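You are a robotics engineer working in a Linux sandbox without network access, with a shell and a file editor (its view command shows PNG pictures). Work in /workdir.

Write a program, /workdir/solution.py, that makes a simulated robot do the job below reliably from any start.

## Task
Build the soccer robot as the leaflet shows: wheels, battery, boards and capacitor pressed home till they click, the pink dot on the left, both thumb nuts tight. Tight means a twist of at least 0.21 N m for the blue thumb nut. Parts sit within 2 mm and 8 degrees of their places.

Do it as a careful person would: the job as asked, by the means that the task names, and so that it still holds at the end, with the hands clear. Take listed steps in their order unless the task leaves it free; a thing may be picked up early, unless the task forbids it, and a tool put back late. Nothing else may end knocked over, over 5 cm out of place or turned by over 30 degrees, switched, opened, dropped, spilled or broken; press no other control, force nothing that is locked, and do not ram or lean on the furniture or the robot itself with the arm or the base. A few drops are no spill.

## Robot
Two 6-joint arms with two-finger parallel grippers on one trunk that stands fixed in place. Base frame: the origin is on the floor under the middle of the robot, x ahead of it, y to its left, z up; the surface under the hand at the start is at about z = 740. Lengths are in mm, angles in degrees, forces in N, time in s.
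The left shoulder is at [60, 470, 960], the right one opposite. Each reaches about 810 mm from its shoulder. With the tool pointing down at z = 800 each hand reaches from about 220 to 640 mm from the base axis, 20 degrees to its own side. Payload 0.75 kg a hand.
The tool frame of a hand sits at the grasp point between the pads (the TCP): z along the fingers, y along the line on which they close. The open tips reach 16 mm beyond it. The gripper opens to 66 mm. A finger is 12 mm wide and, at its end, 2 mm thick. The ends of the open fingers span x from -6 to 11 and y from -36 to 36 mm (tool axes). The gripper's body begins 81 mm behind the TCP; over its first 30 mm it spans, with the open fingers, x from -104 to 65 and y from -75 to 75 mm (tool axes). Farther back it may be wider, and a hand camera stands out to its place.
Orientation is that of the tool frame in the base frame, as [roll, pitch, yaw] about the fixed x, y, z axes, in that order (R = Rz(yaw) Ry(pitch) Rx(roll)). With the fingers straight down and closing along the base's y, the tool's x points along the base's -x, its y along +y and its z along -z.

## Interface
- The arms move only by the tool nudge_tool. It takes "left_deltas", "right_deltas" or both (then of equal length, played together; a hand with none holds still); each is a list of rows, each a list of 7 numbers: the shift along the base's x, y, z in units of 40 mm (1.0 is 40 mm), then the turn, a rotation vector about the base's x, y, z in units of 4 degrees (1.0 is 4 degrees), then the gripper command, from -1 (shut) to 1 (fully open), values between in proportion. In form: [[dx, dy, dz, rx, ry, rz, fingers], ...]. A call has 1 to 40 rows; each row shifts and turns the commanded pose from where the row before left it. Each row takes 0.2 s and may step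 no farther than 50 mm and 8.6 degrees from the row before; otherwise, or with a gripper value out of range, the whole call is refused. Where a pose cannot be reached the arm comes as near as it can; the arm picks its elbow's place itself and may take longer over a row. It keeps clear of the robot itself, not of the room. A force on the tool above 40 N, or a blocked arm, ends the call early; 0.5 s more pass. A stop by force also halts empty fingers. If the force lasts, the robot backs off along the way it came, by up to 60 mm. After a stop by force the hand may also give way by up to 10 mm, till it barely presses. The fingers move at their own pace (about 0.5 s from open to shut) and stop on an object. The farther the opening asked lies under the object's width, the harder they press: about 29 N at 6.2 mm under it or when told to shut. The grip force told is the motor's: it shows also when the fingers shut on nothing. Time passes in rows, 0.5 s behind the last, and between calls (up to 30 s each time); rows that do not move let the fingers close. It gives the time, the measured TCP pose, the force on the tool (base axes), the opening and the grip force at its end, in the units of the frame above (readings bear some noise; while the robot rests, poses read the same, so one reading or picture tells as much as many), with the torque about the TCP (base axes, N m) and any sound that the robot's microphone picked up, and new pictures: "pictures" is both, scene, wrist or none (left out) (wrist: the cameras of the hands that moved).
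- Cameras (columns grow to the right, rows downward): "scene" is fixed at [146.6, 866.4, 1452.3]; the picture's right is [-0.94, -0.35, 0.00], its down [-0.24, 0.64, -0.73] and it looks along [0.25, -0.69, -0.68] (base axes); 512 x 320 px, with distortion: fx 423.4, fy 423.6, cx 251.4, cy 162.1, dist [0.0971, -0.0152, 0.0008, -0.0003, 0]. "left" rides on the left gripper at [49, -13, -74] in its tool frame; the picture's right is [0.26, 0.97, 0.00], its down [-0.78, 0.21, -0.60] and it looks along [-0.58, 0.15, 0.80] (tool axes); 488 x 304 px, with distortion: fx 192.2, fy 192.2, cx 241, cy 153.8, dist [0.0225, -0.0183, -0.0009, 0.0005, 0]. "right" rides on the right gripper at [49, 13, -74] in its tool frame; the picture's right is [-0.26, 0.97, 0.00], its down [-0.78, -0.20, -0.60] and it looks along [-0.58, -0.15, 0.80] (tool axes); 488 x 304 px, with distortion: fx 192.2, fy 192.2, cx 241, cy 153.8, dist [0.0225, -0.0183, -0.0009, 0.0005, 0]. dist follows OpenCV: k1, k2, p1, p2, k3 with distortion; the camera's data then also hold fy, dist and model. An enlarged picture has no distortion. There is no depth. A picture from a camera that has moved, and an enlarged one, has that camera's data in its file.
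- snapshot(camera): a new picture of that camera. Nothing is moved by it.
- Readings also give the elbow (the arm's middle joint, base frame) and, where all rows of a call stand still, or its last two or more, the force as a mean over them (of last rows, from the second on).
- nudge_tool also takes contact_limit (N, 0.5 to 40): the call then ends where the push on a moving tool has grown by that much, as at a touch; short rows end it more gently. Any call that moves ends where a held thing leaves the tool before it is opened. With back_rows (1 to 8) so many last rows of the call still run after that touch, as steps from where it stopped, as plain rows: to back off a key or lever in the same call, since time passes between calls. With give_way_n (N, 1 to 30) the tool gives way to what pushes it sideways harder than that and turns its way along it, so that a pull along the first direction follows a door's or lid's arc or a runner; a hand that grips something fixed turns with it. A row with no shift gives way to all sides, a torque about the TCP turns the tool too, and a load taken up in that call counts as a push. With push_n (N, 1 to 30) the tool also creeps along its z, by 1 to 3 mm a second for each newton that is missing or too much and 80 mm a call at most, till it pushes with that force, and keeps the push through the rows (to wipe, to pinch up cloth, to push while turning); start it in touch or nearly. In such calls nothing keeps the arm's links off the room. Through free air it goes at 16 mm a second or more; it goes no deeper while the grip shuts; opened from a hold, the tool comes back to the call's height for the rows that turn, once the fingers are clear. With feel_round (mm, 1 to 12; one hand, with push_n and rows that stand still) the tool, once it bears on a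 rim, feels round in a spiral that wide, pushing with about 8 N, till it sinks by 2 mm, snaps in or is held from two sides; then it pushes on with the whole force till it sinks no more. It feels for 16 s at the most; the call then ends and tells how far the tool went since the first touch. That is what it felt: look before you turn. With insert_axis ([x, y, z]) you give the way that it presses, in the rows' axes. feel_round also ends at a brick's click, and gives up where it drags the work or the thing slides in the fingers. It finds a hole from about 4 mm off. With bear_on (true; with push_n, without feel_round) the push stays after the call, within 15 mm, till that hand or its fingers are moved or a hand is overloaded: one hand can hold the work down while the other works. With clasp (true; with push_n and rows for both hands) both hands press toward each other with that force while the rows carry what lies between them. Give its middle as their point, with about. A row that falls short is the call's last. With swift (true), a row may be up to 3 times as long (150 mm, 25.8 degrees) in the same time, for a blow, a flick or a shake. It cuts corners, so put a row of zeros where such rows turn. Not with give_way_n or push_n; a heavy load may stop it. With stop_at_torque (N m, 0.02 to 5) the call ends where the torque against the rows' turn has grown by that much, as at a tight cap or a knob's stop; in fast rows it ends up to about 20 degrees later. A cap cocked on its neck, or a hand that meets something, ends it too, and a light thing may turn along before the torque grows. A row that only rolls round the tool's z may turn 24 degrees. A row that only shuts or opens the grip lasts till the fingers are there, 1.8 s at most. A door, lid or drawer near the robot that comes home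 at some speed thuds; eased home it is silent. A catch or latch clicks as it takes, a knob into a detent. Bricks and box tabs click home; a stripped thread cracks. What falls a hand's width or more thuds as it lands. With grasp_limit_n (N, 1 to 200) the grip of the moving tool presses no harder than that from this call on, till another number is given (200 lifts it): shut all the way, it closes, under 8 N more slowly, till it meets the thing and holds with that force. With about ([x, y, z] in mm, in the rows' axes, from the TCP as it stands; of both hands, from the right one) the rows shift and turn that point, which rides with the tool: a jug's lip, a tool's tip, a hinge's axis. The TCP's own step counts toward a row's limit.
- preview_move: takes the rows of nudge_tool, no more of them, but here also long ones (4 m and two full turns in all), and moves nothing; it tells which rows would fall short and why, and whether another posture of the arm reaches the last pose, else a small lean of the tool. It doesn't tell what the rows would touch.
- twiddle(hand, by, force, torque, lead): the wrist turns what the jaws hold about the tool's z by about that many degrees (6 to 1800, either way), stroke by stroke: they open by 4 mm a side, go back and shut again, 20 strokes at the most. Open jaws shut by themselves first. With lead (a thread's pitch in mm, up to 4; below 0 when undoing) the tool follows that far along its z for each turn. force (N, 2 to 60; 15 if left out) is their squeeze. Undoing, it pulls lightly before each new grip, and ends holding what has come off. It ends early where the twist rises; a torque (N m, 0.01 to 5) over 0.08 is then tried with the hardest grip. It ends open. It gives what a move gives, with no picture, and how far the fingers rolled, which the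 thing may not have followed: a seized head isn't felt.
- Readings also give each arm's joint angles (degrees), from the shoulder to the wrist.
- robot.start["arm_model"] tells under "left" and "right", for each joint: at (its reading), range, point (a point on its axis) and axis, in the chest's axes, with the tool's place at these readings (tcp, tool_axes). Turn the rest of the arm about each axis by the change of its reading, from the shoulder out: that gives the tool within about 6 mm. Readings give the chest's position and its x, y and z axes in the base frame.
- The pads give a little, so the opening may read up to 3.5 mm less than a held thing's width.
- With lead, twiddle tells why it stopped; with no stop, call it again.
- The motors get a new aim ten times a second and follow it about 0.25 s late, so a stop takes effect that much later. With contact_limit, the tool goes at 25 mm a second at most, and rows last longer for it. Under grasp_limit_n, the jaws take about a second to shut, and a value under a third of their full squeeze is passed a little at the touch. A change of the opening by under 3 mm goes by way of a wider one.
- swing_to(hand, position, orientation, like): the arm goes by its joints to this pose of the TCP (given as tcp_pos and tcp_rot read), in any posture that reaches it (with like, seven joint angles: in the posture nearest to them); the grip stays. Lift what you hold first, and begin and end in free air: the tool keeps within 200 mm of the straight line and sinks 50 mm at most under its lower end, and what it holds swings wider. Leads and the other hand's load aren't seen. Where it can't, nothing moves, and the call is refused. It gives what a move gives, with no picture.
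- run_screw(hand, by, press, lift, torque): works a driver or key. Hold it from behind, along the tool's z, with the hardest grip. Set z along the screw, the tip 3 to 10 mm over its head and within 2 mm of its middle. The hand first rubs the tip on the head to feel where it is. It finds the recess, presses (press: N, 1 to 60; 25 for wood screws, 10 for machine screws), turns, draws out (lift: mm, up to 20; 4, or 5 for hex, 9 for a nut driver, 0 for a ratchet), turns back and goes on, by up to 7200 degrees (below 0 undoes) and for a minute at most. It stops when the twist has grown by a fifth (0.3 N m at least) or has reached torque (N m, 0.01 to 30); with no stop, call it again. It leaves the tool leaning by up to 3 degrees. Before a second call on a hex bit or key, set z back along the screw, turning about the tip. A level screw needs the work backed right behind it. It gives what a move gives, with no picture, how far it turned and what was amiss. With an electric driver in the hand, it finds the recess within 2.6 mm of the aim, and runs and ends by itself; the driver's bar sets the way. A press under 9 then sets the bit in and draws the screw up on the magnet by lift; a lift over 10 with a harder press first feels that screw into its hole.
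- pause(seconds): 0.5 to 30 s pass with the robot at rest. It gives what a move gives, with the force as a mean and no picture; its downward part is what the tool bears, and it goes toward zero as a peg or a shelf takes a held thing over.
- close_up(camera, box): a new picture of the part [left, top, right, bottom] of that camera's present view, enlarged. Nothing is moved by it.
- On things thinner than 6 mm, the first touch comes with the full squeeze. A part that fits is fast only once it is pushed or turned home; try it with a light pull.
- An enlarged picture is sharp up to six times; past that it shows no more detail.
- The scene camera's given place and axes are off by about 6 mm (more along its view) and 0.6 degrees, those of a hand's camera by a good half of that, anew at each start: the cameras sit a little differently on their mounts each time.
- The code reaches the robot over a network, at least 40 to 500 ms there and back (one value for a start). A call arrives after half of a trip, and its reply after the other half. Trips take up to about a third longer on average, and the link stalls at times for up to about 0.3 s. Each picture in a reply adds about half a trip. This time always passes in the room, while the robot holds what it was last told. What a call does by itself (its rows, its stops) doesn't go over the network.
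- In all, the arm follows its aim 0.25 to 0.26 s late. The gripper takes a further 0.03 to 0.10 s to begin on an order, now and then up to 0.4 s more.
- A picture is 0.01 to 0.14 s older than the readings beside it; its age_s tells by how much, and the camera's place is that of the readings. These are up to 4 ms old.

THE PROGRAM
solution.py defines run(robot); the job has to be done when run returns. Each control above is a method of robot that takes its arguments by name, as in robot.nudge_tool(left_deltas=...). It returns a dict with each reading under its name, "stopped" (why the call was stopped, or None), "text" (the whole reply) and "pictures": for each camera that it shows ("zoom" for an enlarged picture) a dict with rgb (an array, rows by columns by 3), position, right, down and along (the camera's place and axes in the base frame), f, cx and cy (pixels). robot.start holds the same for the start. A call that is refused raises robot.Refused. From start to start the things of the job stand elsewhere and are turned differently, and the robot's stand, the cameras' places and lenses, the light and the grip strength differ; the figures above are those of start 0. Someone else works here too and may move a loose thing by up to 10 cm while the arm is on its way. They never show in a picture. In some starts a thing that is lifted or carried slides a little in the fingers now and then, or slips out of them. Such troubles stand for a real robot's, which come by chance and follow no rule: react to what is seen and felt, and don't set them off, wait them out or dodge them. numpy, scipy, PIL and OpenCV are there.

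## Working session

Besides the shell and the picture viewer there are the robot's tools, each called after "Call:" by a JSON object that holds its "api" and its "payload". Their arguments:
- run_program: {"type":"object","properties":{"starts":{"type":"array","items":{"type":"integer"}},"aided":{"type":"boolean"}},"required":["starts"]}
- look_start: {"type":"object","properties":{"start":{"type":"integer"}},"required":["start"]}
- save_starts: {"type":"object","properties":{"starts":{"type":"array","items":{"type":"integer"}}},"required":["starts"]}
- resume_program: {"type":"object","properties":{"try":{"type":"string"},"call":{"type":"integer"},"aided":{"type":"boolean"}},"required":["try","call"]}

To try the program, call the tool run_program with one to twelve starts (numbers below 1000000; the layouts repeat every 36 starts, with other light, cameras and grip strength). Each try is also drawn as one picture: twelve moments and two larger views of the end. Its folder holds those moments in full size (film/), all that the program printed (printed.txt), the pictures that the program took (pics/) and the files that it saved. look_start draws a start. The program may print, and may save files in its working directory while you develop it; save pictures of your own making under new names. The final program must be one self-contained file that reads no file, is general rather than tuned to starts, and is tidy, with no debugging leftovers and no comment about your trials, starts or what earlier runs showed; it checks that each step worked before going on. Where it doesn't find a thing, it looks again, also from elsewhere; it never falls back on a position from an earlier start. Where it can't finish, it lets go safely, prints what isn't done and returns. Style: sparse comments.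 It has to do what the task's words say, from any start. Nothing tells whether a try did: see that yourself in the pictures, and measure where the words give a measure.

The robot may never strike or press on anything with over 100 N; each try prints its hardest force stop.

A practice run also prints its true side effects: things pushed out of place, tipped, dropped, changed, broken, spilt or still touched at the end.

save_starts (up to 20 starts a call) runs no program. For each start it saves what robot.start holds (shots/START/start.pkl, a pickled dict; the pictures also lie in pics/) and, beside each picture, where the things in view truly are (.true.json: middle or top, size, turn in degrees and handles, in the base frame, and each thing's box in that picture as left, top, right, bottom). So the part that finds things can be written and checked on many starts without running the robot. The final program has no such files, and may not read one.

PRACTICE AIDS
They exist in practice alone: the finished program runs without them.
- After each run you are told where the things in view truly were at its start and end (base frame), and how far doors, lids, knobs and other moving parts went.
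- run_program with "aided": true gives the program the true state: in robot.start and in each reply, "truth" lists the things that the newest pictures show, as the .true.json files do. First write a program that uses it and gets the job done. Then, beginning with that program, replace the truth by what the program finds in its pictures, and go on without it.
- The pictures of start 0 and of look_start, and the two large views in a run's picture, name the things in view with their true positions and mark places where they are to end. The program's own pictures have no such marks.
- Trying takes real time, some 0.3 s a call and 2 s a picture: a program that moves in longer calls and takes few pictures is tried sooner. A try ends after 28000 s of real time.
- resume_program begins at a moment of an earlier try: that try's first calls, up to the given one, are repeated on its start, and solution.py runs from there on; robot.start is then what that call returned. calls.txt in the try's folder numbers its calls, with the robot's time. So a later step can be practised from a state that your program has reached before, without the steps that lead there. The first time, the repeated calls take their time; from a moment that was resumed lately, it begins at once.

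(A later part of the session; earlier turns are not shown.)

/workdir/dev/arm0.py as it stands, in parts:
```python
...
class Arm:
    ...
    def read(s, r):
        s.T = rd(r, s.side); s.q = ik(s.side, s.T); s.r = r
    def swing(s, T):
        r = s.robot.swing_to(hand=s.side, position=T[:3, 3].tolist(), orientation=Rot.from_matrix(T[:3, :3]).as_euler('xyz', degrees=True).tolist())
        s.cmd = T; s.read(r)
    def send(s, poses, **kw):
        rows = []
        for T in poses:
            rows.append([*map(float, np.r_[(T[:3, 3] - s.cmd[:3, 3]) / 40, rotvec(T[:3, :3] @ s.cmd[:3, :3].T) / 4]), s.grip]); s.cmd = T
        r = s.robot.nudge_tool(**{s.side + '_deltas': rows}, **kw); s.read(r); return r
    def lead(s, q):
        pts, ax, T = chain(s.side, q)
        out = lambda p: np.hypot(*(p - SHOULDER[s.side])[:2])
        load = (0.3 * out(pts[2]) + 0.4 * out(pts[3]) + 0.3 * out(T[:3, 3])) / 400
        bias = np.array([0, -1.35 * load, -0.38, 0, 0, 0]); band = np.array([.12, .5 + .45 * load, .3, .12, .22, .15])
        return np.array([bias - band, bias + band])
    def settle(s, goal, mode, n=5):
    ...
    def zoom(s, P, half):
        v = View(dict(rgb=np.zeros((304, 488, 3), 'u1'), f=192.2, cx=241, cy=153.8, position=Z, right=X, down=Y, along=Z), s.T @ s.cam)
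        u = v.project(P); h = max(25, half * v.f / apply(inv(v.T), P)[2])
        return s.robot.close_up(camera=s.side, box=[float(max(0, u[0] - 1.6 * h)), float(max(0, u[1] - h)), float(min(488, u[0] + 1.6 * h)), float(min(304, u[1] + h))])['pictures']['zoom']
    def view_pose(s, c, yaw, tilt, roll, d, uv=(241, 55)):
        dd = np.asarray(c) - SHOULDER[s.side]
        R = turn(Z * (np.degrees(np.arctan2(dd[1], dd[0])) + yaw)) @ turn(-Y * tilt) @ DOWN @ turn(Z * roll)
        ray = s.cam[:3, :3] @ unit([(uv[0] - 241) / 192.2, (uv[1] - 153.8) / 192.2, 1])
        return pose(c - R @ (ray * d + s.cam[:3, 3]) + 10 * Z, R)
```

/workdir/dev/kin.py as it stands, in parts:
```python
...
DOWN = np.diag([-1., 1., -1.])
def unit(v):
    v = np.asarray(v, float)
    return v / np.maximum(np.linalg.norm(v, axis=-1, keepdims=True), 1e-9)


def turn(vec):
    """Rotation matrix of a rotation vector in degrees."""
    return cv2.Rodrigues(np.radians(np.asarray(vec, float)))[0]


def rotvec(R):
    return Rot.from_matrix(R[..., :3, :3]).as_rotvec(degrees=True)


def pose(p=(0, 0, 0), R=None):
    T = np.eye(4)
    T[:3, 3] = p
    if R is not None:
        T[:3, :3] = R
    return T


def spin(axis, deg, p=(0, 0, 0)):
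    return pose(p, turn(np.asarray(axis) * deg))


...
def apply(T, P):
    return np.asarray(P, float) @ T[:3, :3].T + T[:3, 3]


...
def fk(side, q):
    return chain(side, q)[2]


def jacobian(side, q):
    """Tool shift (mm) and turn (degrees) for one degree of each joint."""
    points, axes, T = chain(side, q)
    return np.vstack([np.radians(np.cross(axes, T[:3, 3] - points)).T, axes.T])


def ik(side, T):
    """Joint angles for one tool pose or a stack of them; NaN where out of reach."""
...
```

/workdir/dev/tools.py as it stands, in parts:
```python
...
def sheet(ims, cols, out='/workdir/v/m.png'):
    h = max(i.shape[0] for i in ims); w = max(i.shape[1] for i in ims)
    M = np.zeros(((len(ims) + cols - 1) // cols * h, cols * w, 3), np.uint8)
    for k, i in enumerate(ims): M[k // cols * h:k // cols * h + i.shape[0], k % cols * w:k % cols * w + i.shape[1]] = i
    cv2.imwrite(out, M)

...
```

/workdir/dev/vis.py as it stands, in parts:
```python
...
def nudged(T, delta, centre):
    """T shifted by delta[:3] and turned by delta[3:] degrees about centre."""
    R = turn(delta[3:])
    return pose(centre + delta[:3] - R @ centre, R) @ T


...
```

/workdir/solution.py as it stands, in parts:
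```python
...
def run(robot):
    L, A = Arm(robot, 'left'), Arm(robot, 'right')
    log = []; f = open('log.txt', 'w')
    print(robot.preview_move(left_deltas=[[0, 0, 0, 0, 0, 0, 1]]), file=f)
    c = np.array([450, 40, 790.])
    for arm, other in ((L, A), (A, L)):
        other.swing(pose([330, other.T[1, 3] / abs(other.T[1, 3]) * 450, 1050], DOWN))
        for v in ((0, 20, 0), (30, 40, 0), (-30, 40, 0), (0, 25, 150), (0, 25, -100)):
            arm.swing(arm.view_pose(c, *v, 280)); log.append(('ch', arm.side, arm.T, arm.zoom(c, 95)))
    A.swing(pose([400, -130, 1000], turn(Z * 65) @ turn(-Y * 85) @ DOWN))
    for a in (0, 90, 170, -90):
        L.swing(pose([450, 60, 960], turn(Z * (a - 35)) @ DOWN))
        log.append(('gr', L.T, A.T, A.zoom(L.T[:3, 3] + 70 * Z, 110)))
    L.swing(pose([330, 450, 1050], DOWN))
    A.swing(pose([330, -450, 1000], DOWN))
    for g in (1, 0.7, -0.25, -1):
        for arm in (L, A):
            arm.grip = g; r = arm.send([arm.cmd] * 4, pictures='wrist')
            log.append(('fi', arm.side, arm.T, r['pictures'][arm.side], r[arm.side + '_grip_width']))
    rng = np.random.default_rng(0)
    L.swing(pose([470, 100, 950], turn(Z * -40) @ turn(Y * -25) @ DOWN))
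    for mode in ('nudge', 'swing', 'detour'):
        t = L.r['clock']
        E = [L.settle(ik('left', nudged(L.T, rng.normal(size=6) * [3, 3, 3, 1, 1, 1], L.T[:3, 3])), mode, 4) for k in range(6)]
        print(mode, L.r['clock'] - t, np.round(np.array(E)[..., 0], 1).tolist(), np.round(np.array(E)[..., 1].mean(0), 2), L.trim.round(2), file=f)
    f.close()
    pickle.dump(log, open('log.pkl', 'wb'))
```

```bash
cd /workdir && cat runs/011_start0/calls.txt | cut -c1-200 | head -24; cat runs/011_start0/log.txt | cut -c1-600
cat > dev/t4.py <<'E'
def run(robot):
    log = []; f = open('log.txt', 'w')
    try:
        go(robot, log, f)
    finally:
        f.close(); pickle.dump(log, open('log.pkl', 'wb'))
def go(robot, log, f):
    L, A = Arm(robot, 'left'), Arm(robot, 'right')
    def tr(fn, *a):
        try: fn(*a); return True
        except robot.Refused as e: print('refused', e, file=f); return False
    c = np.array([450, 40, 790.])
    for arm, other in ((L, A), (A, L)):
        other.swing(pose([330, other.T[1, 3] / abs(other.T[1, 3]) * 450, 1050], DOWN))
        for v in ((0, 20, 0), (30, 40, 0), (-30, 40, 0), (0, 25, 150), (0, 25, -100), (0, 55, 30), (0, 5, 80)):
            if tr(arm.swing, arm.view_pose(c, *v, 280)): log.append(('ch', arm.side, arm.T, arm.zoom(c, 95), arm.r))
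    A.swing(A.view_pose([340, 100, 900], 0, 15, 0, 290))
    for a in (0, 45, 90, 135, 170, -90, -135):
        if tr(L.swing, pose([370, 50, 900], turn(Z * -54) @ turn(-Y * 80) @ DOWN @ turn(Z * a))):
            log.append(('gr', L.T, A.T, A.zoom(apply(L.T, [0, 0, -65]), 115), L.r))
    L.swing(pose([430, 330, 930], DOWN))
    A.swing(pose([480, -400, 930], DOWN))
    for g in (1, 0.7, -0.25, -1):
        for arm in (L, A):
            arm.grip = g; r = arm.send([arm.cmd] * 4, pictures='wrist')
            log.append(('fi', arm.side, arm.T, r['pictures'][arm.side], r[arm.side + '_grip_width'], robot.close_up(camera=arm.side, box=[120, 60, 360, 210])['pictures']['zoom']))
    rng = np.random.default_rng(0)
    L.swing(pose([470, 100, 950], turn(Z * -40) @ turn(Y * -25) @ DOWN))
    for mode in ('nudge', 'swing', 'detour'):
        t = L.r['clock']
        E = [L.settle(ik('left', nudged(L.T, rng.normal(size=6) * [3, 3, 3, 1, 1, 1], L.T[:3, 3])), mode, 4) for k in range(6)]
        print(mode, L.r['clock'] - t, np.round(np.array(E)[..., 0], 1).tolist(), np.round(np.array(E)[..., 1].mean(0), 2), L.trim.round(2), file=f)
    B = pose([420, 190, 790], turn(Z * -70) @ turn(Y * -20) @ DOWN)
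    L.swing(pose([0, 0, 100]) @ B); L.swing(B)
    for d in ([0, 0, -25, 0, 0, 0], [0, 0, -40, 0, 0, 0], [0, 0, -55, 0, 0, 0], [0, 0, -70, 0, 0, 0], [8, 0, -70, 0, 0, 0], [0, 8, -70, 0, 0, 0], [-8, 0, -70, 0, 0, 0], [0, -8, -70, 0, 0, 0],
              [0, 0, -70, 4, 0, 0], [0, 0, -70, 0, 4, 0], [0, 0, -70, 0, 0, 5], [0, 0, -70, -4, 0, 0], [0, 0, -70, 0, -4, 0], [0, 0, -70, 0, 0, -5], [0, 0, -70, 0, 0, 0], [0, 0, -90, 0, 0, 0], [0, 0, -55, 0, 0, 0], [0, 0, -25, 0, 0, 0], [0, 0, 0, 0, 0, 0]):
        T = nudged(B, np.array(d, float), B[:3, 3])
        r = L.send([T] * 5)
        log.append(('press', T, r, L.zoom(c - 10 * Z, 70) if not any(d[:2] + d[3:]) else None))
        if r['stopped']: print(d, r['stopped'], file=f); L.swing(B)
    for kw in (dict(contact_limit=8), dict(push_n=12), dict(push_n=12, insert_axis=[0, 0, -1])):
        L.swing(pose([0, 0, 30]) @ B); L.swing(B)
        try:
            r = L.send([pose([0, 0, -k * 10]) @ B for k in range(1, 9)] if 'contact_limit' in kw else [pose([0, 0, -20]) @ B] * 5, **kw)
            print(kw, r['text'], file=f)
            r = L.send([L.cmd] * 3); print(r['text'], file=f)
            r = L.send([pose([0, 0, 40]) @ L.cmd] * 3); print(r['text'], file=f)
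        except robot.Refused as e: print('refused', e, file=f)
E
cat dev/kin.py dev/vis.py dev/arm0.py dev/t4.py > solution.py
```

```text
1 0.3 s preview_move
2 2.4 s swing_to
3 4.0 s swing_to
4 4.4 s close_up
5 6.8 s swing_to
6 7.2 s close_up
7 10.5 s swing_to
8 10.9 s close_up
9 13.2 s swing_to
10 13.6 s close_up
11 18.1 s swing_to
12 18.5 s close_up
13 21.1 s swing_to
14 23.2 s swing_to
15 23.6 s close_up
16 25.9 s swing_to
17 26.3 s close_up
18 29.4 s swing_to
19 29.8 s close_up
20 32.2 s swing_to
21 32.6 s close_up
22 37.1 s swing_to
23 37.5 s close_up
24 41.6 s swing_to
{'stopped': None, 'text': 'every row is in reach', 'every row is in reach': '', 'pictures': {}}
```

Call:
{"api": "run_program", "payload": {"starts": [0]}}

```text
start 0: the program crashed; ended at 50 s after 30 calls; force stops 0; side effects: none; picture: runs/012_start0/film.png
truly, at the start (base frame, mm): gear motor middle [363.0, 320.0, 774.0], turned -22.0 degrees; gear motor middle [266.0, 408.0, 774.0], turned 68.0 degrees; gear motor middle [402.0, 493.0, 774.0], turned 175.0 degrees; gear motor middle [614.0, 193.0, 774.0], turned 171.0 degrees; kicker solenoid middle [538.0, 191.0, 752.0], turned -128.0 degrees; green circuit deck middle [533.0, -185.0, 766.0], turned -90.0 degrees; black marker bar middle [312.0, -214.0, 756.0], turned -91.0 degrees; white spacer middle [324.0, 0.0, 760.0], turned 126.0 degrees; white spacer middle [312.0, -97.0, 760.0], turned -149.0 degrees; yellow robot wheel middle [316.0, 101.0, 748.0], turned 0.0 degrees; yellow robot wheel middle [303.0, 208.0, 748.0], turned -36.0 degrees; yellow robot wheel middle [334.0, 429.0, 748.0], turned -77.0 degrees; yellow robot wheel middle [602.0, 338.0, 748.0], turned 90.0 degrees; orange battery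 middle [592.0, -374.0, 753.0], turned -86.0 degrees; red driver board middle [394.0, -153.0, 768.0], turned -90.0 degrees; blue control board middle [394.0, -229.0, 768.0], turned -90.0 degrees
truly, at the end (base frame, mm): gear motor middle [363.0, 320.0, 774.0], turned -22.0 degrees; gear motor middle [266.0, 408.0, 774.0], turned 68.0 degrees; gear motor middle [402.0, 493.0, 774.0], turned 175.0 degrees; gear motor middle [614.0, 193.0, 774.0], turned 171.0 degrees; kicker solenoid middle [538.0, 191.0, 752.0], turned -128.0 degrees; green circuit deck middle [533.0, -185.0, 766.0], turned -90.0 degrees; black marker bar middle [312.0, -214.0, 756.0], turned -91.0 degrees; white spacer middle [324.0, 0.0, 760.0], turned 126.0 degrees; white spacer middle [312.0, -97.0, 760.0], turned -149.0 degrees; yellow robot wheel middle [316.0, 101.0, 748.0], turned 0.0 degrees; yellow robot wheel middle [303.0, 208.0, 748.0], turned -36.0 degrees; yellow robot wheel middle [334.0, 429.0, 748.0], turned -77.0 degrees; yellow robot wheel middle [602.0, 338.0, 748.0], turned 90.0 degrees; orange battery middle [592.0, -374.0, 753.0], turned -86.0 degrees; red driver board middle [394.0, -153.0, 768.0], turned -90.0 degrees; blue control board middle [394.0, -229.0, 768.0], turned -90.0 degrees
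Traceback (most recent call last):
  File "solution.py", line 447, in run
    go(robot, log, f)
    ~~^^^^^^^^^^^^^^^
  File "solution.py", line 460, in go
    A.swing(A.view_pose([340, 100, 900], 0, 15, 0, 290))
    ~~~~~~~^^^^^^^^^^^^^^^^^^^^^^^^^^^^^^^^^^^^^^^^^^^^^
  File "solution.py", line 406, in swing
    r = s.robot.swing_to(hand=s.side, position=T[:3, 3].tolist(), orientation=Rot.from_matrix(T[:3, :3]).as_euler('xyz', degrees=True).tolist())
Refused: it found no way there; nothing moved
```

```bash
cd /workdir && cat runs/012_start0/log.txt; ./py - <<'E'
exec(open('/workdir/dev/tools.py').read())
L = pickle.load(open('runs/012_start0/log.pkl','rb'))
r = L[0][4]
print({k:v for k,v in r.items() if k not in ('text','pictures') and 'right' not in k})
for l in L: print(l[1], ik(l[1], l[2]), l[4][l[1]+'_joint angles'])
exec(open('dev/arm0.py').read())
class R: start = pickle.load(open('shots/0/start.pkl','rb'))
A = Arm(R,'right')
for c in ([340,100,900],[340,20,870]):
  for tilt in (15,30,45): print(c, tilt, ik('right', A.view_pose(c,0,tilt,0,270)))
for a in (0,90,170): print(ik('left', pose([370, -20, 870], turn(Z * -57) @ turn(-Y * 75) @ DOWN @ turn(Z * a))))
E
```

```text
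refused it found no way there; nothing moved
{'stopped': None, 'clock': 3.6, 'left_tcp_pos': [406.1, 93.5, 984.6], 'left_tcp_rot': [180.0, 18.9, 132.6], 'left_force': [-6.2, 6.6, -2.4], 'left_ft_torque': [0.1, 0.12, 0.01], 'left_grip_width': 65.9, 'left_grip_force': 0.0, 'left_joint angles': [47.4, 18.5, 0.0, 81.5, 0.1, 61.2, -0.1], 'left_elbow': [163.1, 359.0, 1226.1], 'chest position': [0.1, -0.0, 960.0], 'chest axes': [[1.0, 0.0, 0.0], [0.0, 1.0, 0.0], [0.0, 0.0, 1.0]]}
left [-47.41  18.33  81.71   0.    61.06  -0.01] [47.4, 18.5, 0.0, 81.5, 0.1, 61.2, -0.1]
left [-66.81  12.14 106.37  43.98  44.28 -76.39] [66.8, 12.3, 0.0, 106.2, -43.9, 44.3, 76.3]
left [-28.3   11.3  106.   -43.51  44.67  76.1 ] [28.3, 11.4, 0.0, 105.9, 43.5, 44.7, -76.1]
left [-48.42  11.71  94.47   0.52  49.76 148.44] [48.4, 11.8, 0.0, 94.4, -0.5, 49.7, -148.5]
left [-47.21  11.71  94.43  -0.56  49.66 -98.49] [47.2, 11.8, 0.0, 94.3, 0.7, 49.7, 98.3]
left [ -47.93    1.04  139.26  179.37   13.27 -149.79] [48.0, 1.1, 0.0, 139.2, 1.0, -13.3, -30.6]
left [-48.09  47.74  27.54   0.   100.86  79.49] [48.1, 47.8, 0.0, 27.6, 0.0, 100.8, -79.5]
right [52.29 32.03 60.01  0.22 69.47 -0.08] [52.3, 32.1, 0.0, 59.9, 0.2, 69.5, -0.1]
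right [ 35.88  23.11  90.73  39.87  46.74 -69.  ] [35.9, 23.2, 0.0, 90.6, 39.7, 46.8, -68.9]
right [ 69.1   22.68  91.35 -39.67  46.29  68.85] [69.1, 22.8, 0.0, 91.2, -39.6, 46.4, 68.8]
right [ 52.53  23.27  77.39   0.    55.18 149.28] [52.5, 23.4, 0.0, 77.3, 0.0, 55.2, 149.2]
right [ 53.    24.08  75.78  -0.2   56.14 -99.15] [53.0, 24.2, 0.0, 75.7, -0.3, 56.1, -99.1]
right [  52.1    10.79  126.73  176.57    9.97 -146.99] [52.1, 10.9, 0.0, 126.6, -3.4, -9.9, 32.9]
[340, 100, 900] 15 [63.71   nan   nan   nan   nan   nan]
[340, 100, 900] 30 [63.68 17.03 68.54  0.09 64.44 -0.17]
[340, 100, 900] 45 [ 63.65   1.85 100.95   0.25  32.2   -0.35]
[340, 20, 870] 15 [60.11 23.02 57.86  0.04 84.12 -0.15]
[340, 20, 870] 30 [60.07  2.99 93.52  0.12 53.5  -0.23]
[340, 20, 870] 45 [ 60.02  -9.4  119.75   0.4   24.65  -0.54]
[ -58.02   34.92  111.5   178.51   41.43 -179.15]
[-58.02  34.92 111.5  178.51  41.43 -89.15]
[-58.02  34.92 111.5  178.51  41.43  -9.15]
```

```bash
cd /workdir && ./py - <<'E'
s = open('dev/t4.py').read()
a = s.index("    for arm, other in ((L, A)"); b = s.index("    for a in (0, 45")
s = s[:a] + "    L.swing(pose([330, 450, 1050], DOWN))\n    A.swing(A.view_pose([340, 20, 870], 0, 16, 0, 270))\n" + s[b:]
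s = s.replace("pose([370, 50, 900], turn(Z * -54) @ turn(-Y * 80)", "pose([370, -20, 870], turn(Z * -57) @ turn(-Y * 75)")
open('dev/t4.py', 'w').write(s)
E
cat dev/kin.py dev/vis.py dev/arm0.py dev/t4.py > solution.py
```

```text
(no output)
```

Call:
{"api": "run_program", "payload": {"starts": [0]}}

```text
start 0: the program crashed; ended at 162 s after 117 calls; force stops 1, the hardest at 50 N; side effects: none; picture: runs/013_start0/film.png
truly, at the start (base frame, mm): gear motor middle [363.0, 320.0, 774.0], turned -22.0 degrees; gear motor middle [266.0, 408.0, 774.0], turned 68.0 degrees; gear motor middle [402.0, 493.0, 774.0], turned 175.0 degrees; gear motor middle [614.0, 193.0, 774.0], turned 171.0 degrees; kicker solenoid middle [538.0, 191.0, 752.0], turned -128.0 degrees; green circuit deck middle [533.0, -185.0, 766.0], turned -90.0 degrees; black marker bar middle [312.0, -214.0, 756.0], turned -91.0 degrees; white spacer middle [324.0, 0.0, 760.0], turned 126.0 degrees; white spacer middle [312.0, -97.0, 760.0], turned -149.0 degrees; yellow robot wheel middle [316.0, 101.0, 748.0], turned 0.0 degrees; yellow robot wheel middle [303.0, 208.0, 748.0], turned -36.0 degrees; yellow robot wheel middle [334.0, 429.0, 748.0], turned -77.0 degrees; yellow robot wheel middle [602.0, 338.0, 748.0], turned 90.0 degrees; orange battery middle [592.0, -374.0, 753.0], turned -86.0 degrees; red driver board middle [394.0, -153.0, 768.0], turned -90.0 degrees; blue control board middle [394.0, -229.0, 768.0], turned -90.0 degrees
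truly, at the end (base frame, mm): gear motor middle [363.0, 320.0, 774.0], turned -22.0 degrees; gear motor middle [266.0, 408.0, 774.0], turned 68.0 degrees; gear motor middle [402.0, 493.0, 774.0], turned 175.0 degrees; gear motor middle [614.0, 193.0, 774.0], turned 171.0 degrees; kicker solenoid middle [538.0, 191.0, 752.0], turned -128.0 degrees; green circuit deck middle [533.0, -185.0, 766.0], turned -90.0 degrees; black marker bar middle [312.0, -214.0, 756.0], turned -91.0 degrees; white spacer middle [324.0, 0.0, 760.0], turned 126.0 degrees; white spacer middle [312.0, -97.0, 760.0], turned -149.0 degrees; yellow robot wheel middle [316.0, 101.0, 748.0], turned 0.0 degrees; yellow robot wheel middle [303.0, 208.0, 748.0], turned -36.0 degrees; yellow robot wheel middle [334.0, 429.0, 748.0], turned -77.0 degrees; yellow robot wheel middle [602.0, 338.0, 748.0], turned 90.0 degrees; orange battery middle [592.0, -374.0, 753.0], turned -86.0 degrees; red driver board middle [394.0, -153.0, 768.0], turned -90.0 degrees; blue control board middle [394.0, -229.0, 768.0], turned -90.0 degrees
Traceback (most recent call last):
  File "solution.py", line 447, in run
    go(robot, log, f)
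    ~~^^^^^^^^^^^^^^^
  File "solution.py", line 478, in go
    r = L.send([T] * 5)
  File "solution.py", line 412, in send
    r = s.robot.nudge_tool(**{s.side + '_deltas': rows}, **kw); s.read(r); return r
Refused: row 1 steps farther than a row can; nothing moved
```

```bash
cd /workdir && cat runs/013_start0/log.txt; cat > dev/s1.py <<'E'
exec(open('/workdir/dev/tools.py').read())
L = pickle.load(open('runs/013_start0/log.pkl','rb'))
for l in L:
    if l[0] != 'press': continue
    T, r = l[1], l[2]
    A = pose(r['left_tcp_pos'], Rot.from_euler('xyz', r['left_tcp_rot'], degrees=True).as_matrix())
    q = ik('left', A); J = jacobian('left', q)
    W = np.r_[r['left_force'], r['left_ft_torque']]
    tau = np.degrees(J[:3]).T @ W[:3] / 1000 + J[3:].T @ W[3:]
    print(T[:3,3], A[:3,3], 'F', W, 'dq', ik('left', T) - q, 'tau', tau, r['stopped'])
sheet([l[3]['rgb'][..., ::-1] for l in L if l[0] == 'gr'], 4)
E
./py dev/s1.py
```

```text
nudge 32.400000000000006 [[1.7, 0.6, 0.6, 1.7], [1.0, 0.7, 0.4, 1.0], [1.3, 0.7, 0.5, 0.8], [1.4, 0.7, 0.7, 0.4], [1.2, 1.8, 0.8, 0.4], [1.4, 1.3, 0.3, 0.8]] [0.27 0.17 0.17 0.24] [[-0.05 -0.17 -0.09  0.18  0.37 -0.28]
 [-0.05  0.08 -0.23  0.08 -0.19  0.03]]
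swing 28.0 [[1.4, 2.3, 1.0, 0.8], [1.1, 0.7, 1.9, 1.9], [1.3, 2.0, 1.4, 1.9], [1.5, 1.0, 0.5, 1.5], [1.2, 1.8, 0.3, 2.6], [1.1, 0.3, 0.9, 0.8]] [0.32 0.36 0.15 0.27] [[-0.03 -0.32 -0.04  0.06 -0.05 -0.32]
 [-0.01  0.1   0.15  0.04 -0.36  0.29]]
detour 36.999999999999986 [[0.9, 2.4, 0.9, 2.1], [1.8, 0.6, 0.9, 0.7], [1.0, 0.7, 0.7, 0.4], [0.8, 0.2, 1.2, 0.8], [2.3, 1.4, 0.6, 1.1], [1.6, 1.8, 0.8, 0.7]] [0.27 0.3  0.3  0.3 ] [[-0.01 -0.22 -0.02  0.29  0.14  0.08]
 [-0.08  0.04 -0.06  0.13 -0.05 -0.06]]
[0, 0, -55, 0, 0, 0] stopped in row 2 (left hand): the force on the tool passed its limit at 50 N (the readings are from after the stop); the commanded pose is now the measured one
[420. 190. 765.] [419.7 191.5 763.4] F [ 1.6  -0.3   2.1   0.02  0.1  -0.02] dq [-0.11 -0.17 -0.01 -0.27 -0.1   0.1 ] tau [ 0.32 -1.15 -1.05 -0.06 -0.29 -0.01] None
[420. 190. 750.] [420.3 191.4 760.6] F [-11.7   13.6   30.2    0.46   0.58  -0.1 ] dq [-0.23  1.64 -0.29 -1.1  -1.23  1.25] tau [ 1.54 -9.54  0.64  0.28  2.27 -0.04] None
[420. 190. 735.] [421.  190.6 760.4] F [-7.1   5.1  18.8   0.12  0.33 -0.01] dq [-0.7   3.66 -0.39 -0.95 -3.35  3.35] tau [-0.15 -6.45 -0.55 -0.22  1.27 -0.09] stopped in row 2 (left hand): the force on the tool passed its limit at 50 N (the readings are from after the stop); the commanded pose is now the measured one
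```

View /workdir/v/m.png

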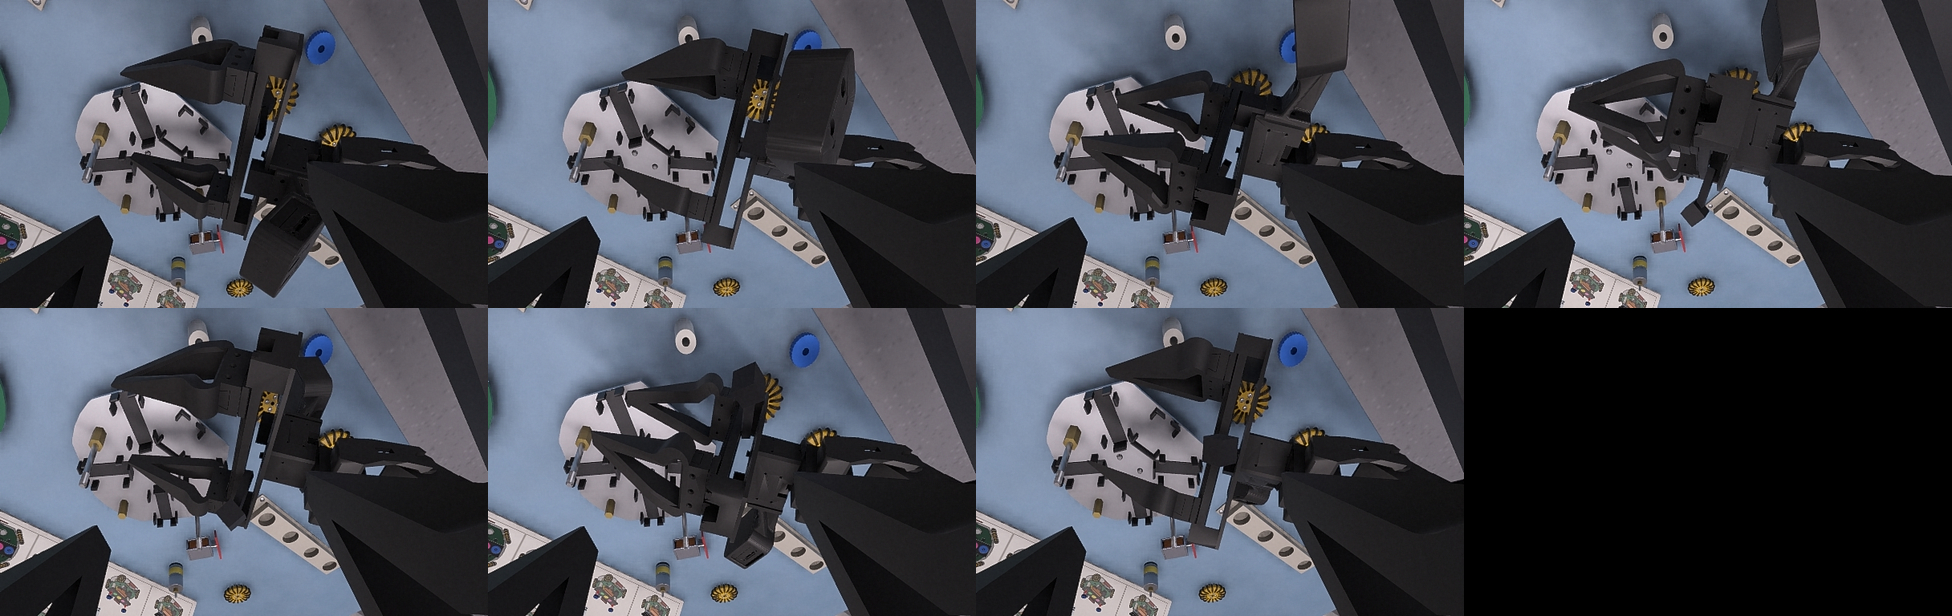

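```bash
cd /workdir && cat > dev/t5.py <<'E'
def run(robot):
    log = []; f = open('log.txt', 'w')
    try:
        go(robot, log, f)
    finally:
        f.close(); pickle.dump(log, open('log.pkl', 'wb'))
def go(robot, log, f):
    L = Arm(robot, 'left'); L.grip = -1.
    rng = np.random.default_rng(0)
    B = pose([470, 130, 900], turn(Z * -40) @ turn(Y * -20) @ DOWN)
    def do(tag, rows, extra=None, **kw):
        r = L.send(rows, **kw); log.append((tag, L.cmd, L.T, np.r_[r['left_force'], r['left_ft_torque']], r['clock'], extra)); return r
    L.swing(B)
    q0 = L.q + L.lead(L.q).mean(0)
    for mode in ('plain', 'wig'):
        for k in range(25):
            T = fk('left', q0 + rng.normal(size=6) * [.04, .15, .08, .05, .08, .05])
            do('A' + mode, ([T @ spin(Z, 1.5)] if mode == 'wig' else []) + [T] * 4)
    for mode in ('plain', 'wig'):
        for size in (1.5, 5, 15):
            for k in range(14):
                G = nudged(L.T, rng.normal(size=6) * size / 1.7 * np.array([1, 1, 1, .3, .3, .3]), L.T[:3, 3])
                if np.linalg.norm(G[:3, 3] - B[:3, 3]) > 30 or np.linalg.norm(rotvec(G[:3, :3] @ B[:3, :3].T)) > 8: G = nudged(L.T, np.r_[unit(B[:3, 3] - L.T[:3, 3]) * size, unit(rotvec(B[:3, :3] @ L.T[:3, :3].T)) * size * .3], L.T[:3, 3])
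                g = ik('left', G); q = L.q
                qc = g + L.lead(g)[(g > q).astype(int), np.arange(6)]
                c0 = ik('left', L.cmd)
                T = fk('left', qc)
                do('B' + mode, [fk('left', (c0 + qc) / 2), T] + ([T @ spin(Z, 1.5 * np.sign(q - g)[5])] if mode == 'wig' else []) + [T] * 3, (size, q, g))
    B = pose([420, 190, 780], turn(Z * -70) @ turn(Y * -20) @ DOWN)
    c = np.array([450, 40, 780.])
    L.swing(pose([0, 0, 100]) @ B)
    for kw in (dict(contact_limit=8), dict(push_n=12), dict(push_n=25), dict(push_n=12, insert_axis=[0, 0, -1]), dict(push_n=20, insert_axis=[0, 0, -1], feel_round=3)):
        L.swing(pose([0, 0, 30]) @ B); L.swing(B)
        try:
            t = L.r['clock']
            if 'push_n' in kw: L.send([pose([0, 0, -12]) @ B] * 2)
            r = L.send([pose([0, 0, -k * 10]) @ B for k in range(1, 5)] if 'contact_limit' in kw else [L.cmd] * 5, **kw)
            sh = lambda r: (r['clock'] - t, r['left_tcp_pos'], r['left_tcp_rot'], r['left_force'], r['stopped'])
            print(kw, L.cmd[:3, 3], sh(r), r['text'].split('\n')[:2], file=f)
            r = L.send([L.cmd] * 3); print('   ', sh(r), file=f)
            r = L.send([pose([0, 0, 40]) @ L.cmd] * 3); print('   ', sh(r), file=f)
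        except robot.Refused as e: print(kw, 'refused', e, file=f)
E
cat dev/kin.py dev/vis.py dev/arm0.py dev/t5.py > solution.py
```

```text
(no output)
```

Call:
{"api": "run_program", "payload": {"starts": [0]}}

```text
start 0: the program ran to its end; ended at 325 s after 165 calls; force stops 1, the hardest at 42 N; side effects: none; picture: runs/014_start0/film.png
truly, at the start (base frame, mm): gear motor middle [363.0, 320.0, 774.0], turned -22.0 degrees; gear motor middle [266.0, 408.0, 774.0], turned 68.0 degrees; gear motor middle [402.0, 493.0, 774.0], turned 175.0 degrees; gear motor middle [614.0, 193.0, 774.0], turned 171.0 degrees; kicker solenoid middle [538.0, 191.0, 752.0], turned -128.0 degrees; green circuit deck middle [533.0, -185.0, 766.0], turned -90.0 degrees; black marker bar middle [312.0, -214.0, 756.0], turned -91.0 degrees; white spacer middle [324.0, 0.0, 760.0], turned 126.0 degrees; white spacer middle [312.0, -97.0, 760.0], turned -149.0 degrees; yellow robot wheel middle [316.0, 101.0, 748.0], turned 0.0 degrees; yellow robot wheel middle [303.0, 208.0, 748.0], turned -36.0 degrees; yellow robot wheel middle [334.0, 429.0, 748.0], turned -77.0 degrees; yellow robot wheel middle [602.0, 338.0, 748.0], turned 90.0 degrees; orange battery middle [592.0, -374.0, 753.0], turned -86.0 degrees; red driver board middle [394.0, -153.0, 768.0], turned -90.0 degrees; blue control board middle [394.0, -229.0, 768.0], turned -90.0 degrees
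truly, at the end (base frame, mm): gear motor middle [363.0, 320.0, 774.0], turned -22.0 degrees; gear motor middle [266.0, 408.0, 774.0], turned 68.0 degrees; gear motor middle [402.0, 493.0, 774.0], turned 175.0 degrees; gear motor middle [614.0, 193.0, 774.0], turned 171.0 degrees; kicker solenoid middle [538.0, 191.0, 752.0], turned -128.0 degrees; green circuit deck middle [533.0, -185.0, 766.0], turned -90.0 degrees; black marker bar middle [312.0, -214.0, 756.0], turned -91.0 degrees; white spacer middle [324.0, 0.0, 760.0], turned 126.0 degrees; white spacer middle [312.0, -97.0, 760.0], turned -149.0 degrees; yellow robot wheel middle [316.0, 101.0, 748.0], turned 0.0 degrees; yellow robot wheel middle [303.0, 208.0, 748.0], turned -36.0 degrees; yellow robot wheel middle [334.0, 429.0, 748.0], turned -77.0 degrees; yellow robot wheel middle [602.0, 338.0, 748.0], turned 90.0 degrees; orange battery middle [592.0, -374.0, 753.0], turned -86.0 degrees; red driver board middle [394.0, -153.0, 768.0], turned -90.0 degrees; blue control board middle [394.0, -229.0, 768.0], turned -90.0 degrees
```

```bash
cd /workdir && cat runs/014_start0/log.txt; cat > dev/s2.py <<'E'
exec(open('/workdir/dev/tools.py').read())
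L = pickle.load(open('runs/014_start0/log.pkl','rb'))
def tau(T, W):
    J = jacobian('left', ik('left', T)); return np.degrees(J[:3]).T @ W[:3] / 1000 + J[3:].T @ W[3:]
print('q', ik('left', L[0][2]))
for mode in ('Aplain', 'Awig'):
    D = np.array([np.r_[ik('left', l[1]) - ik('left', l[2]), tau(l[2], l[3]), ik('left', l[2])] for l in L if l[0] == mode])
    print(mode, 'q std', D[:, 12:].std(0))
    for j in range(6):
        p = np.polyfit(D[:, j], D[:, 6 + j], 1); print('  J', j, 'slope %.2f zero at %.2f  dq std %.3f res(Nm) %.3f' % (p[0], -p[1] / p[0], D[:, j].std(), (D[:, 6 + j] - np.polyval(p, D[:, j])).std()))
for mode in ('Bplain', 'Bwig'):
    for size in (1.5, 5, 15):
        S = [l for l in L if l[0] == mode and l[5][0] == size]
        E = np.array([ik('left', l[2]) - l[5][2] for l in S]); sg = np.array([np.sign(l[5][2] - l[5][1]) for l in S])
        P = np.array([l[2][:3, 3] - fk('left', l[5][2])[:3, 3] for l in S])
        print(mode, size, 'pos rms', np.sqrt((P ** 2).mean(0)))
        print('   up  ', np.array([E[sg[:, j] > 0, j].mean() for j in range(6)]), np.array([E[sg[:, j] > 0, j].std() for j in range(6)]))
        print('   down', np.array([E[sg[:, j] < 0, j].mean() for j in range(6)]), np.array([E[sg[:, j] < 0, j].std() for j in range(6)]))
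S = [l for l in L if l[0] == 'Bwig']
for l in S[14:34]: print(l[5][2] - l[5][1], ik('left', l[1]) - ik('left', l[2]), tau(l[2], l[3]))
E
./py dev/s2.py
```

```text
{'contact_limit': 8} [420. 190. 740.] (2.2000000000000455, [419.0, 190.8, 760.7], [-179.6, 19.9, 110.1], [-2.2, -0.1, 1.2], "stopped in row 3 (left hand): the force on the tool changed by as much as was asked; the commanded pose now lies on the row's line, as far along as the tool got") ['clock: 270.6', 'left_tcp_pos: [419.0, 190.8, 760.7]']
    (3.7000000000000455, [419.0, 190.8, 760.7], [-179.6, 19.9, 110.1], [-1.2, -0.2, -0.5], None)
    (5.300000000000011, [414.6, 193.9, 788.3], [-178.6, 18.6, 110.2], [-0.1, -0.4, -5.8], None)
{'push_n': 12} [420. 190. 768.] (3.3000000000000114, [417.8, 191.1, 760.6], [-179.7, 19.7, 110.4], [-8.7, 9.1, 16.3], None) ['clock: 279.3', 'left_tcp_pos: [417.8, 191.1, 760.6]']
    (4.800000000000011, [417.8, 191.1, 760.6], [-179.7, 19.7, 110.4], [-8.4, 9.0, 15.8], None)
    (6.300000000000011, [411.6, 193.4, 779.1], [-178.5, 17.8, 110.6], [-1.1, 0.8, -4.4], None)
{'push_n': 25} [420. 190. 768.] (3.3000000000000114, [420.1, 189.1, 760.9], [-179.2, 19.8, 111.0], [1.0, -1.2, 4.5], 'stopped in row 5 (left hand): the force on the tool passed its limit at 42 N (the readings are from after the stop); the commanded pose is now the measured one') ['clock: 288.0', 'left_tcp_pos: [420.1, 189.1, 760.9]']
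    (4.800000000000011, [419.7, 189.2, 761.0], [-179.4, 19.7, 110.4], [4.6, -2.2, -0.6], None)
    (6.400000000000034, [415.5, 191.7, 792.3], [-178.7, 18.7, 110.5], [4.0, -3.4, -5.5], None)
{'push_n': 12, 'insert_axis': [0, 0, -1]} [420. 190. 768.] (3.3000000000000114, [419.5, 191.3, 760.5], [-179.9, 20.1, 110.1], [-8.7, 8.3, 23.6], None) ['clock: 296.7', 'left_tcp_pos: [419.5, 191.3, 760.5]']
    (4.800000000000011, [419.5, 191.4, 760.5], [-179.9, 20.1, 110.1], [-7.2, 8.2, 21.8], None)
    (6.300000000000011, [413.0, 194.9, 775.4], [-178.6, 18.0, 110.3], [2.3, -1.2, -6.2], None)
{'push_n': 20, 'insert_axis': [0, 0, -1], 'feel_round': 3} [420. 190. 768.] (19.299999999999955, [416.5, 195.0, 760.8], [179.9, 20.3, 107.7], [-4.6, 0.4, 10.8], None) ['clock: 321.4', 'left_tcp_pos: [416.5, 195.0, 760.8]']
    (20.799999999999955, [416.5, 195.0, 760.8], [179.9, 20.3, 107.8], [-5.0, 1.3, 13.0], None)
    (22.299999999999955, [412.0, 201.1, 780.0], [-178.7, 18.2, 108.9], [6.3, -3.5, -6.3], None)
q [-39.55  26.7   86.62  -0.11  47.97   0.31]
Aplain q std [0.03 0.05 0.1  0.17 0.21 0.09]
  J 0 slope -0.76 zero at 0.13  dq std 0.050 res(Nm) 0.192
  J 1 slope -0.20 zero at -0.02  dq std 0.138 res(Nm) 0.638
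  J 2 slope 1.87 zero at -0.41  dq std 0.126 res(Nm) 1.326
  J 3 slope -0.03 zero at -0.03  dq std 0.169 res(Nm) 0.068
  J 4 slope -2.24 zero at -0.07  dq std 0.210 res(Nm) 0.468
  J 5 slope 0.07 zero at 0.17  dq std 0.098 res(Nm) 0.018
Awig q std [0.03 0.04 0.06 0.13 0.13 0.2 ]
  J 0 slope -2.58 zero at 0.07  dq std 0.039 res(Nm) 0.227
  J 1 slope -1.06 zero at -0.93  dq std 0.158 res(Nm) 0.504
  J 2 slope 1.31 zero at -0.42  dq std 0.088 res(Nm) 0.883
  J 3 slope 0.20 zero at -0.34  dq std 0.121 res(Nm) 0.080
  J 4 slope -1.47 zero at -0.08  dq std 0.110 res(Nm) 0.388
  J 5 slope -0.06 zero at 0.27  dq std 0.185 res(Nm) 0.034
Bplain 1.5 pos rms [0.73 0.68 1.09]
   up   [-0.08 -0.09  0.06  0.2   0.19 -0.2 ] [0.05 0.06 0.12 0.32 0.22 0.11]
   down [-0.07  0.14  0.09  0.14 -0.09 -0.13] [0.08 0.04 0.13 0.08 0.19 0.18]
Bplain 5 pos rms [1.   0.52 1.19]
   up   [-0.07 -0.21  0.03  0.06  0.07 -0.2 ] [0.04 0.09 0.13 0.23 0.13 0.1 ]
   down [-0.06  0.1   0.2   0.11  0.08 -0.03] [0.07 0.12 0.11 0.1  0.15 0.32]
Bplain 15 pos rms [0.8  0.56 1.43]
   up   [-0.07 -0.21 -0.01  0.15 -0.01 -0.14] [0.08 0.08 0.13 0.19 0.18 0.17]
   down [-0.07  0.15  0.16  0.1  -0.01 -0.12] [0.06 0.05 0.24 0.21 0.19 0.2 ]
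Bwig 1.5 pos rms [0.68 0.5  0.94]
   up   [-0.   -0.01  0.01  0.2   0.25 -0.36] [0.04 0.05 0.08 0.06 0.05 0.21]
   down [-0.12  0.1  -0.06 -0.02 -0.11  0.02] [0.04 0.06 0.05 0.08 0.11 0.13]
Bwig 5 pos rms [0.56 0.44 1.29]
   up   [-0.03  0.11 -0.06  0.16  0.36 -0.25] [0.02 0.08 0.09 0.09 0.23 0.16]
   down [-0.1   0.19 -0.26 -0.03 -0.11 -0.01] [0.05 0.12 0.14 0.08 0.11 0.17]
Bwig 15 pos rms [0.66 0.91 1.39]
   up   [-0.07  0.01 -0.15  0.18  0.3  -0.47] [0.04 0.06 0.13 0.19 0.1  0.27]
   down [-0.18  0.28 -0.15  0.07 -0.01 -0.11] [0.05 0.06 0.12 0.16 0.14 0.26]
[ 0.3   0.19 -0.95  0.33  0.36 -0.11] [ 0.18 -0.52 -0.3  -0.03 -0.35 -0.35] [-0.36 -0.6   0.92 -0.09  0.92  0.01]
[ 0.53 -0.5   1.52 -2.94 -2.18  3.  ] [ 0.12 -2.63  0.07  0.   -0.24  0.25] [-0.16  0.58 -2.51 -0.01 -1.73  0.04]
[ 0.78 -0.09  0.33 -1.58  0.44  0.95] [ 0.12 -2.29 -0.04 -0.14  0.24  0.43] [-0.27  0.45 -2.05 -0.11 -1.5  -0.  ]
[ 0.08 -0.07 -0.11  0.03 -0.68 -0.44] [ 0.15 -2.32 -0.58 -0.05 -0.03 -0.26] [ 0.1   1.53  0.41  0.11 -0.08  0.04]
[ 0.23 -1.71  1.78 -0.72 -1.53 -0.39] [ 0.16 -2.5   0.02 -0.19 -0.2  -0.07] [ 0.13  0.15 -3.    0.03 -1.96  0.07]
[ 0.16 -0.17  0.87  0.34 -0.63 -0.05] [ 0.16 -2.38 -0.06  0.05 -0.06 -0.34] [-0.18 -0.   -2.96 -0.07 -1.78  0.03]
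[-0.63  1.2  -1.6   1.58  1.3  -1.56] [-0.04 -0.38 -0.56 -0.11 -0.16  0.15] [ 0.45  0.01  1.01  0.11  0.78 -0.01]
[ 0.64  0.31  0.14 -2.12 -0.02  1.47] [ 0.18 -0.56  0.08 -0.08 -0.18  0.56] [ 0.14 -0.73 -0.04 -0.02  0.17 -0.05]
[-0.05  0.47 -1.76  0.39  1.77 -0.88] [-0.05 -0.39 -0.6   0.08  0.14 -0.32] [ 0.01 -0.05  1.41  0.01  1.13  0.01]
[-0.83  1.42 -2.17  0.93  2.5  -1.11] [-0.03 -0.59 -0.33 -0.21 -0.08 -0.03] [ 0.29 -0.01  1.58  0.07  1.1  -0.01]
[ 0.81 -0.34  0.71 -2.16 -0.13  1.26] [ 0.12 -2.54 -0.2   0.01  0.06  0.17] [ 0.11  0.81 -1.92 -0.01 -1.52 -0.02]
[-0.68 -0.76  1.1   0.37  0.02 -0.27] [ 0.07 -2.61  0.02 -0.05 -0.11  0.03] [-0.28  0.15 -2.91 -0.1  -1.98  0.05]
[ 0.55  0.31 -0.45 -1.66  0.96  2.04] [ 0.15 -0.56 -0.25 -0.14 -0.42  0.58] [-0.8   0.48  2.75 -0.2   1.66 -0.05]
[-0.85  0.82 -1.89  1.08  1.73 -2.33] [-0.07 -0.58 -0.3   0.02 -0.38 -0.11] [-0.46  0.66  3.39 -0.01  2.08  0.02]
[ 0.56 -0.8   1.09  2.97 -2.99  1.27] [ 0.23 -2.64  0.16 -0.13 -0.37  0.79] [-0.02 -0.09 -3.03 -0.11 -1.97 -0.04]
[ 0.73 -4.66  4.84 -3.47 -1.76  4.16] [ 0.17 -2.54  0.04 -0.22 -0.22  0.62] [-0.04  1.09 -1.03 -0.12 -1.2  -0.07]
[-0.75 -1.27  5.19  1.42 -7.39  0.81] [ 0.04 -2.5   0.09  0.15 -0.25  0.24] [ 0.09  0.22 -2.81 -0.01 -1.69  0.01]
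[-1.64  2.42 -1.65  0.55  2.49  3.27] [ 0.06 -0.28 -0.65 -0.14 -0.08  0.16] [ 0.08  0.19  1.79  0.09  1.15 -0.  ]
[ 0.52  0.82 -2.79  2.11  1.64 -5.25] [ 0.12 -0.34 -0.73  0.04  0.14 -0.15] [-0.04  0.52  2.73  0.05  1.54  0.01]
[ 3.01 -0.62 -1.31 -8.16  2.7   2.85] [ 0.22 -2.47 -0.54 -0.34 -0.09  0.88] [-0.13  2.11  0.61 -0.09 -0.28 -0.06]
```

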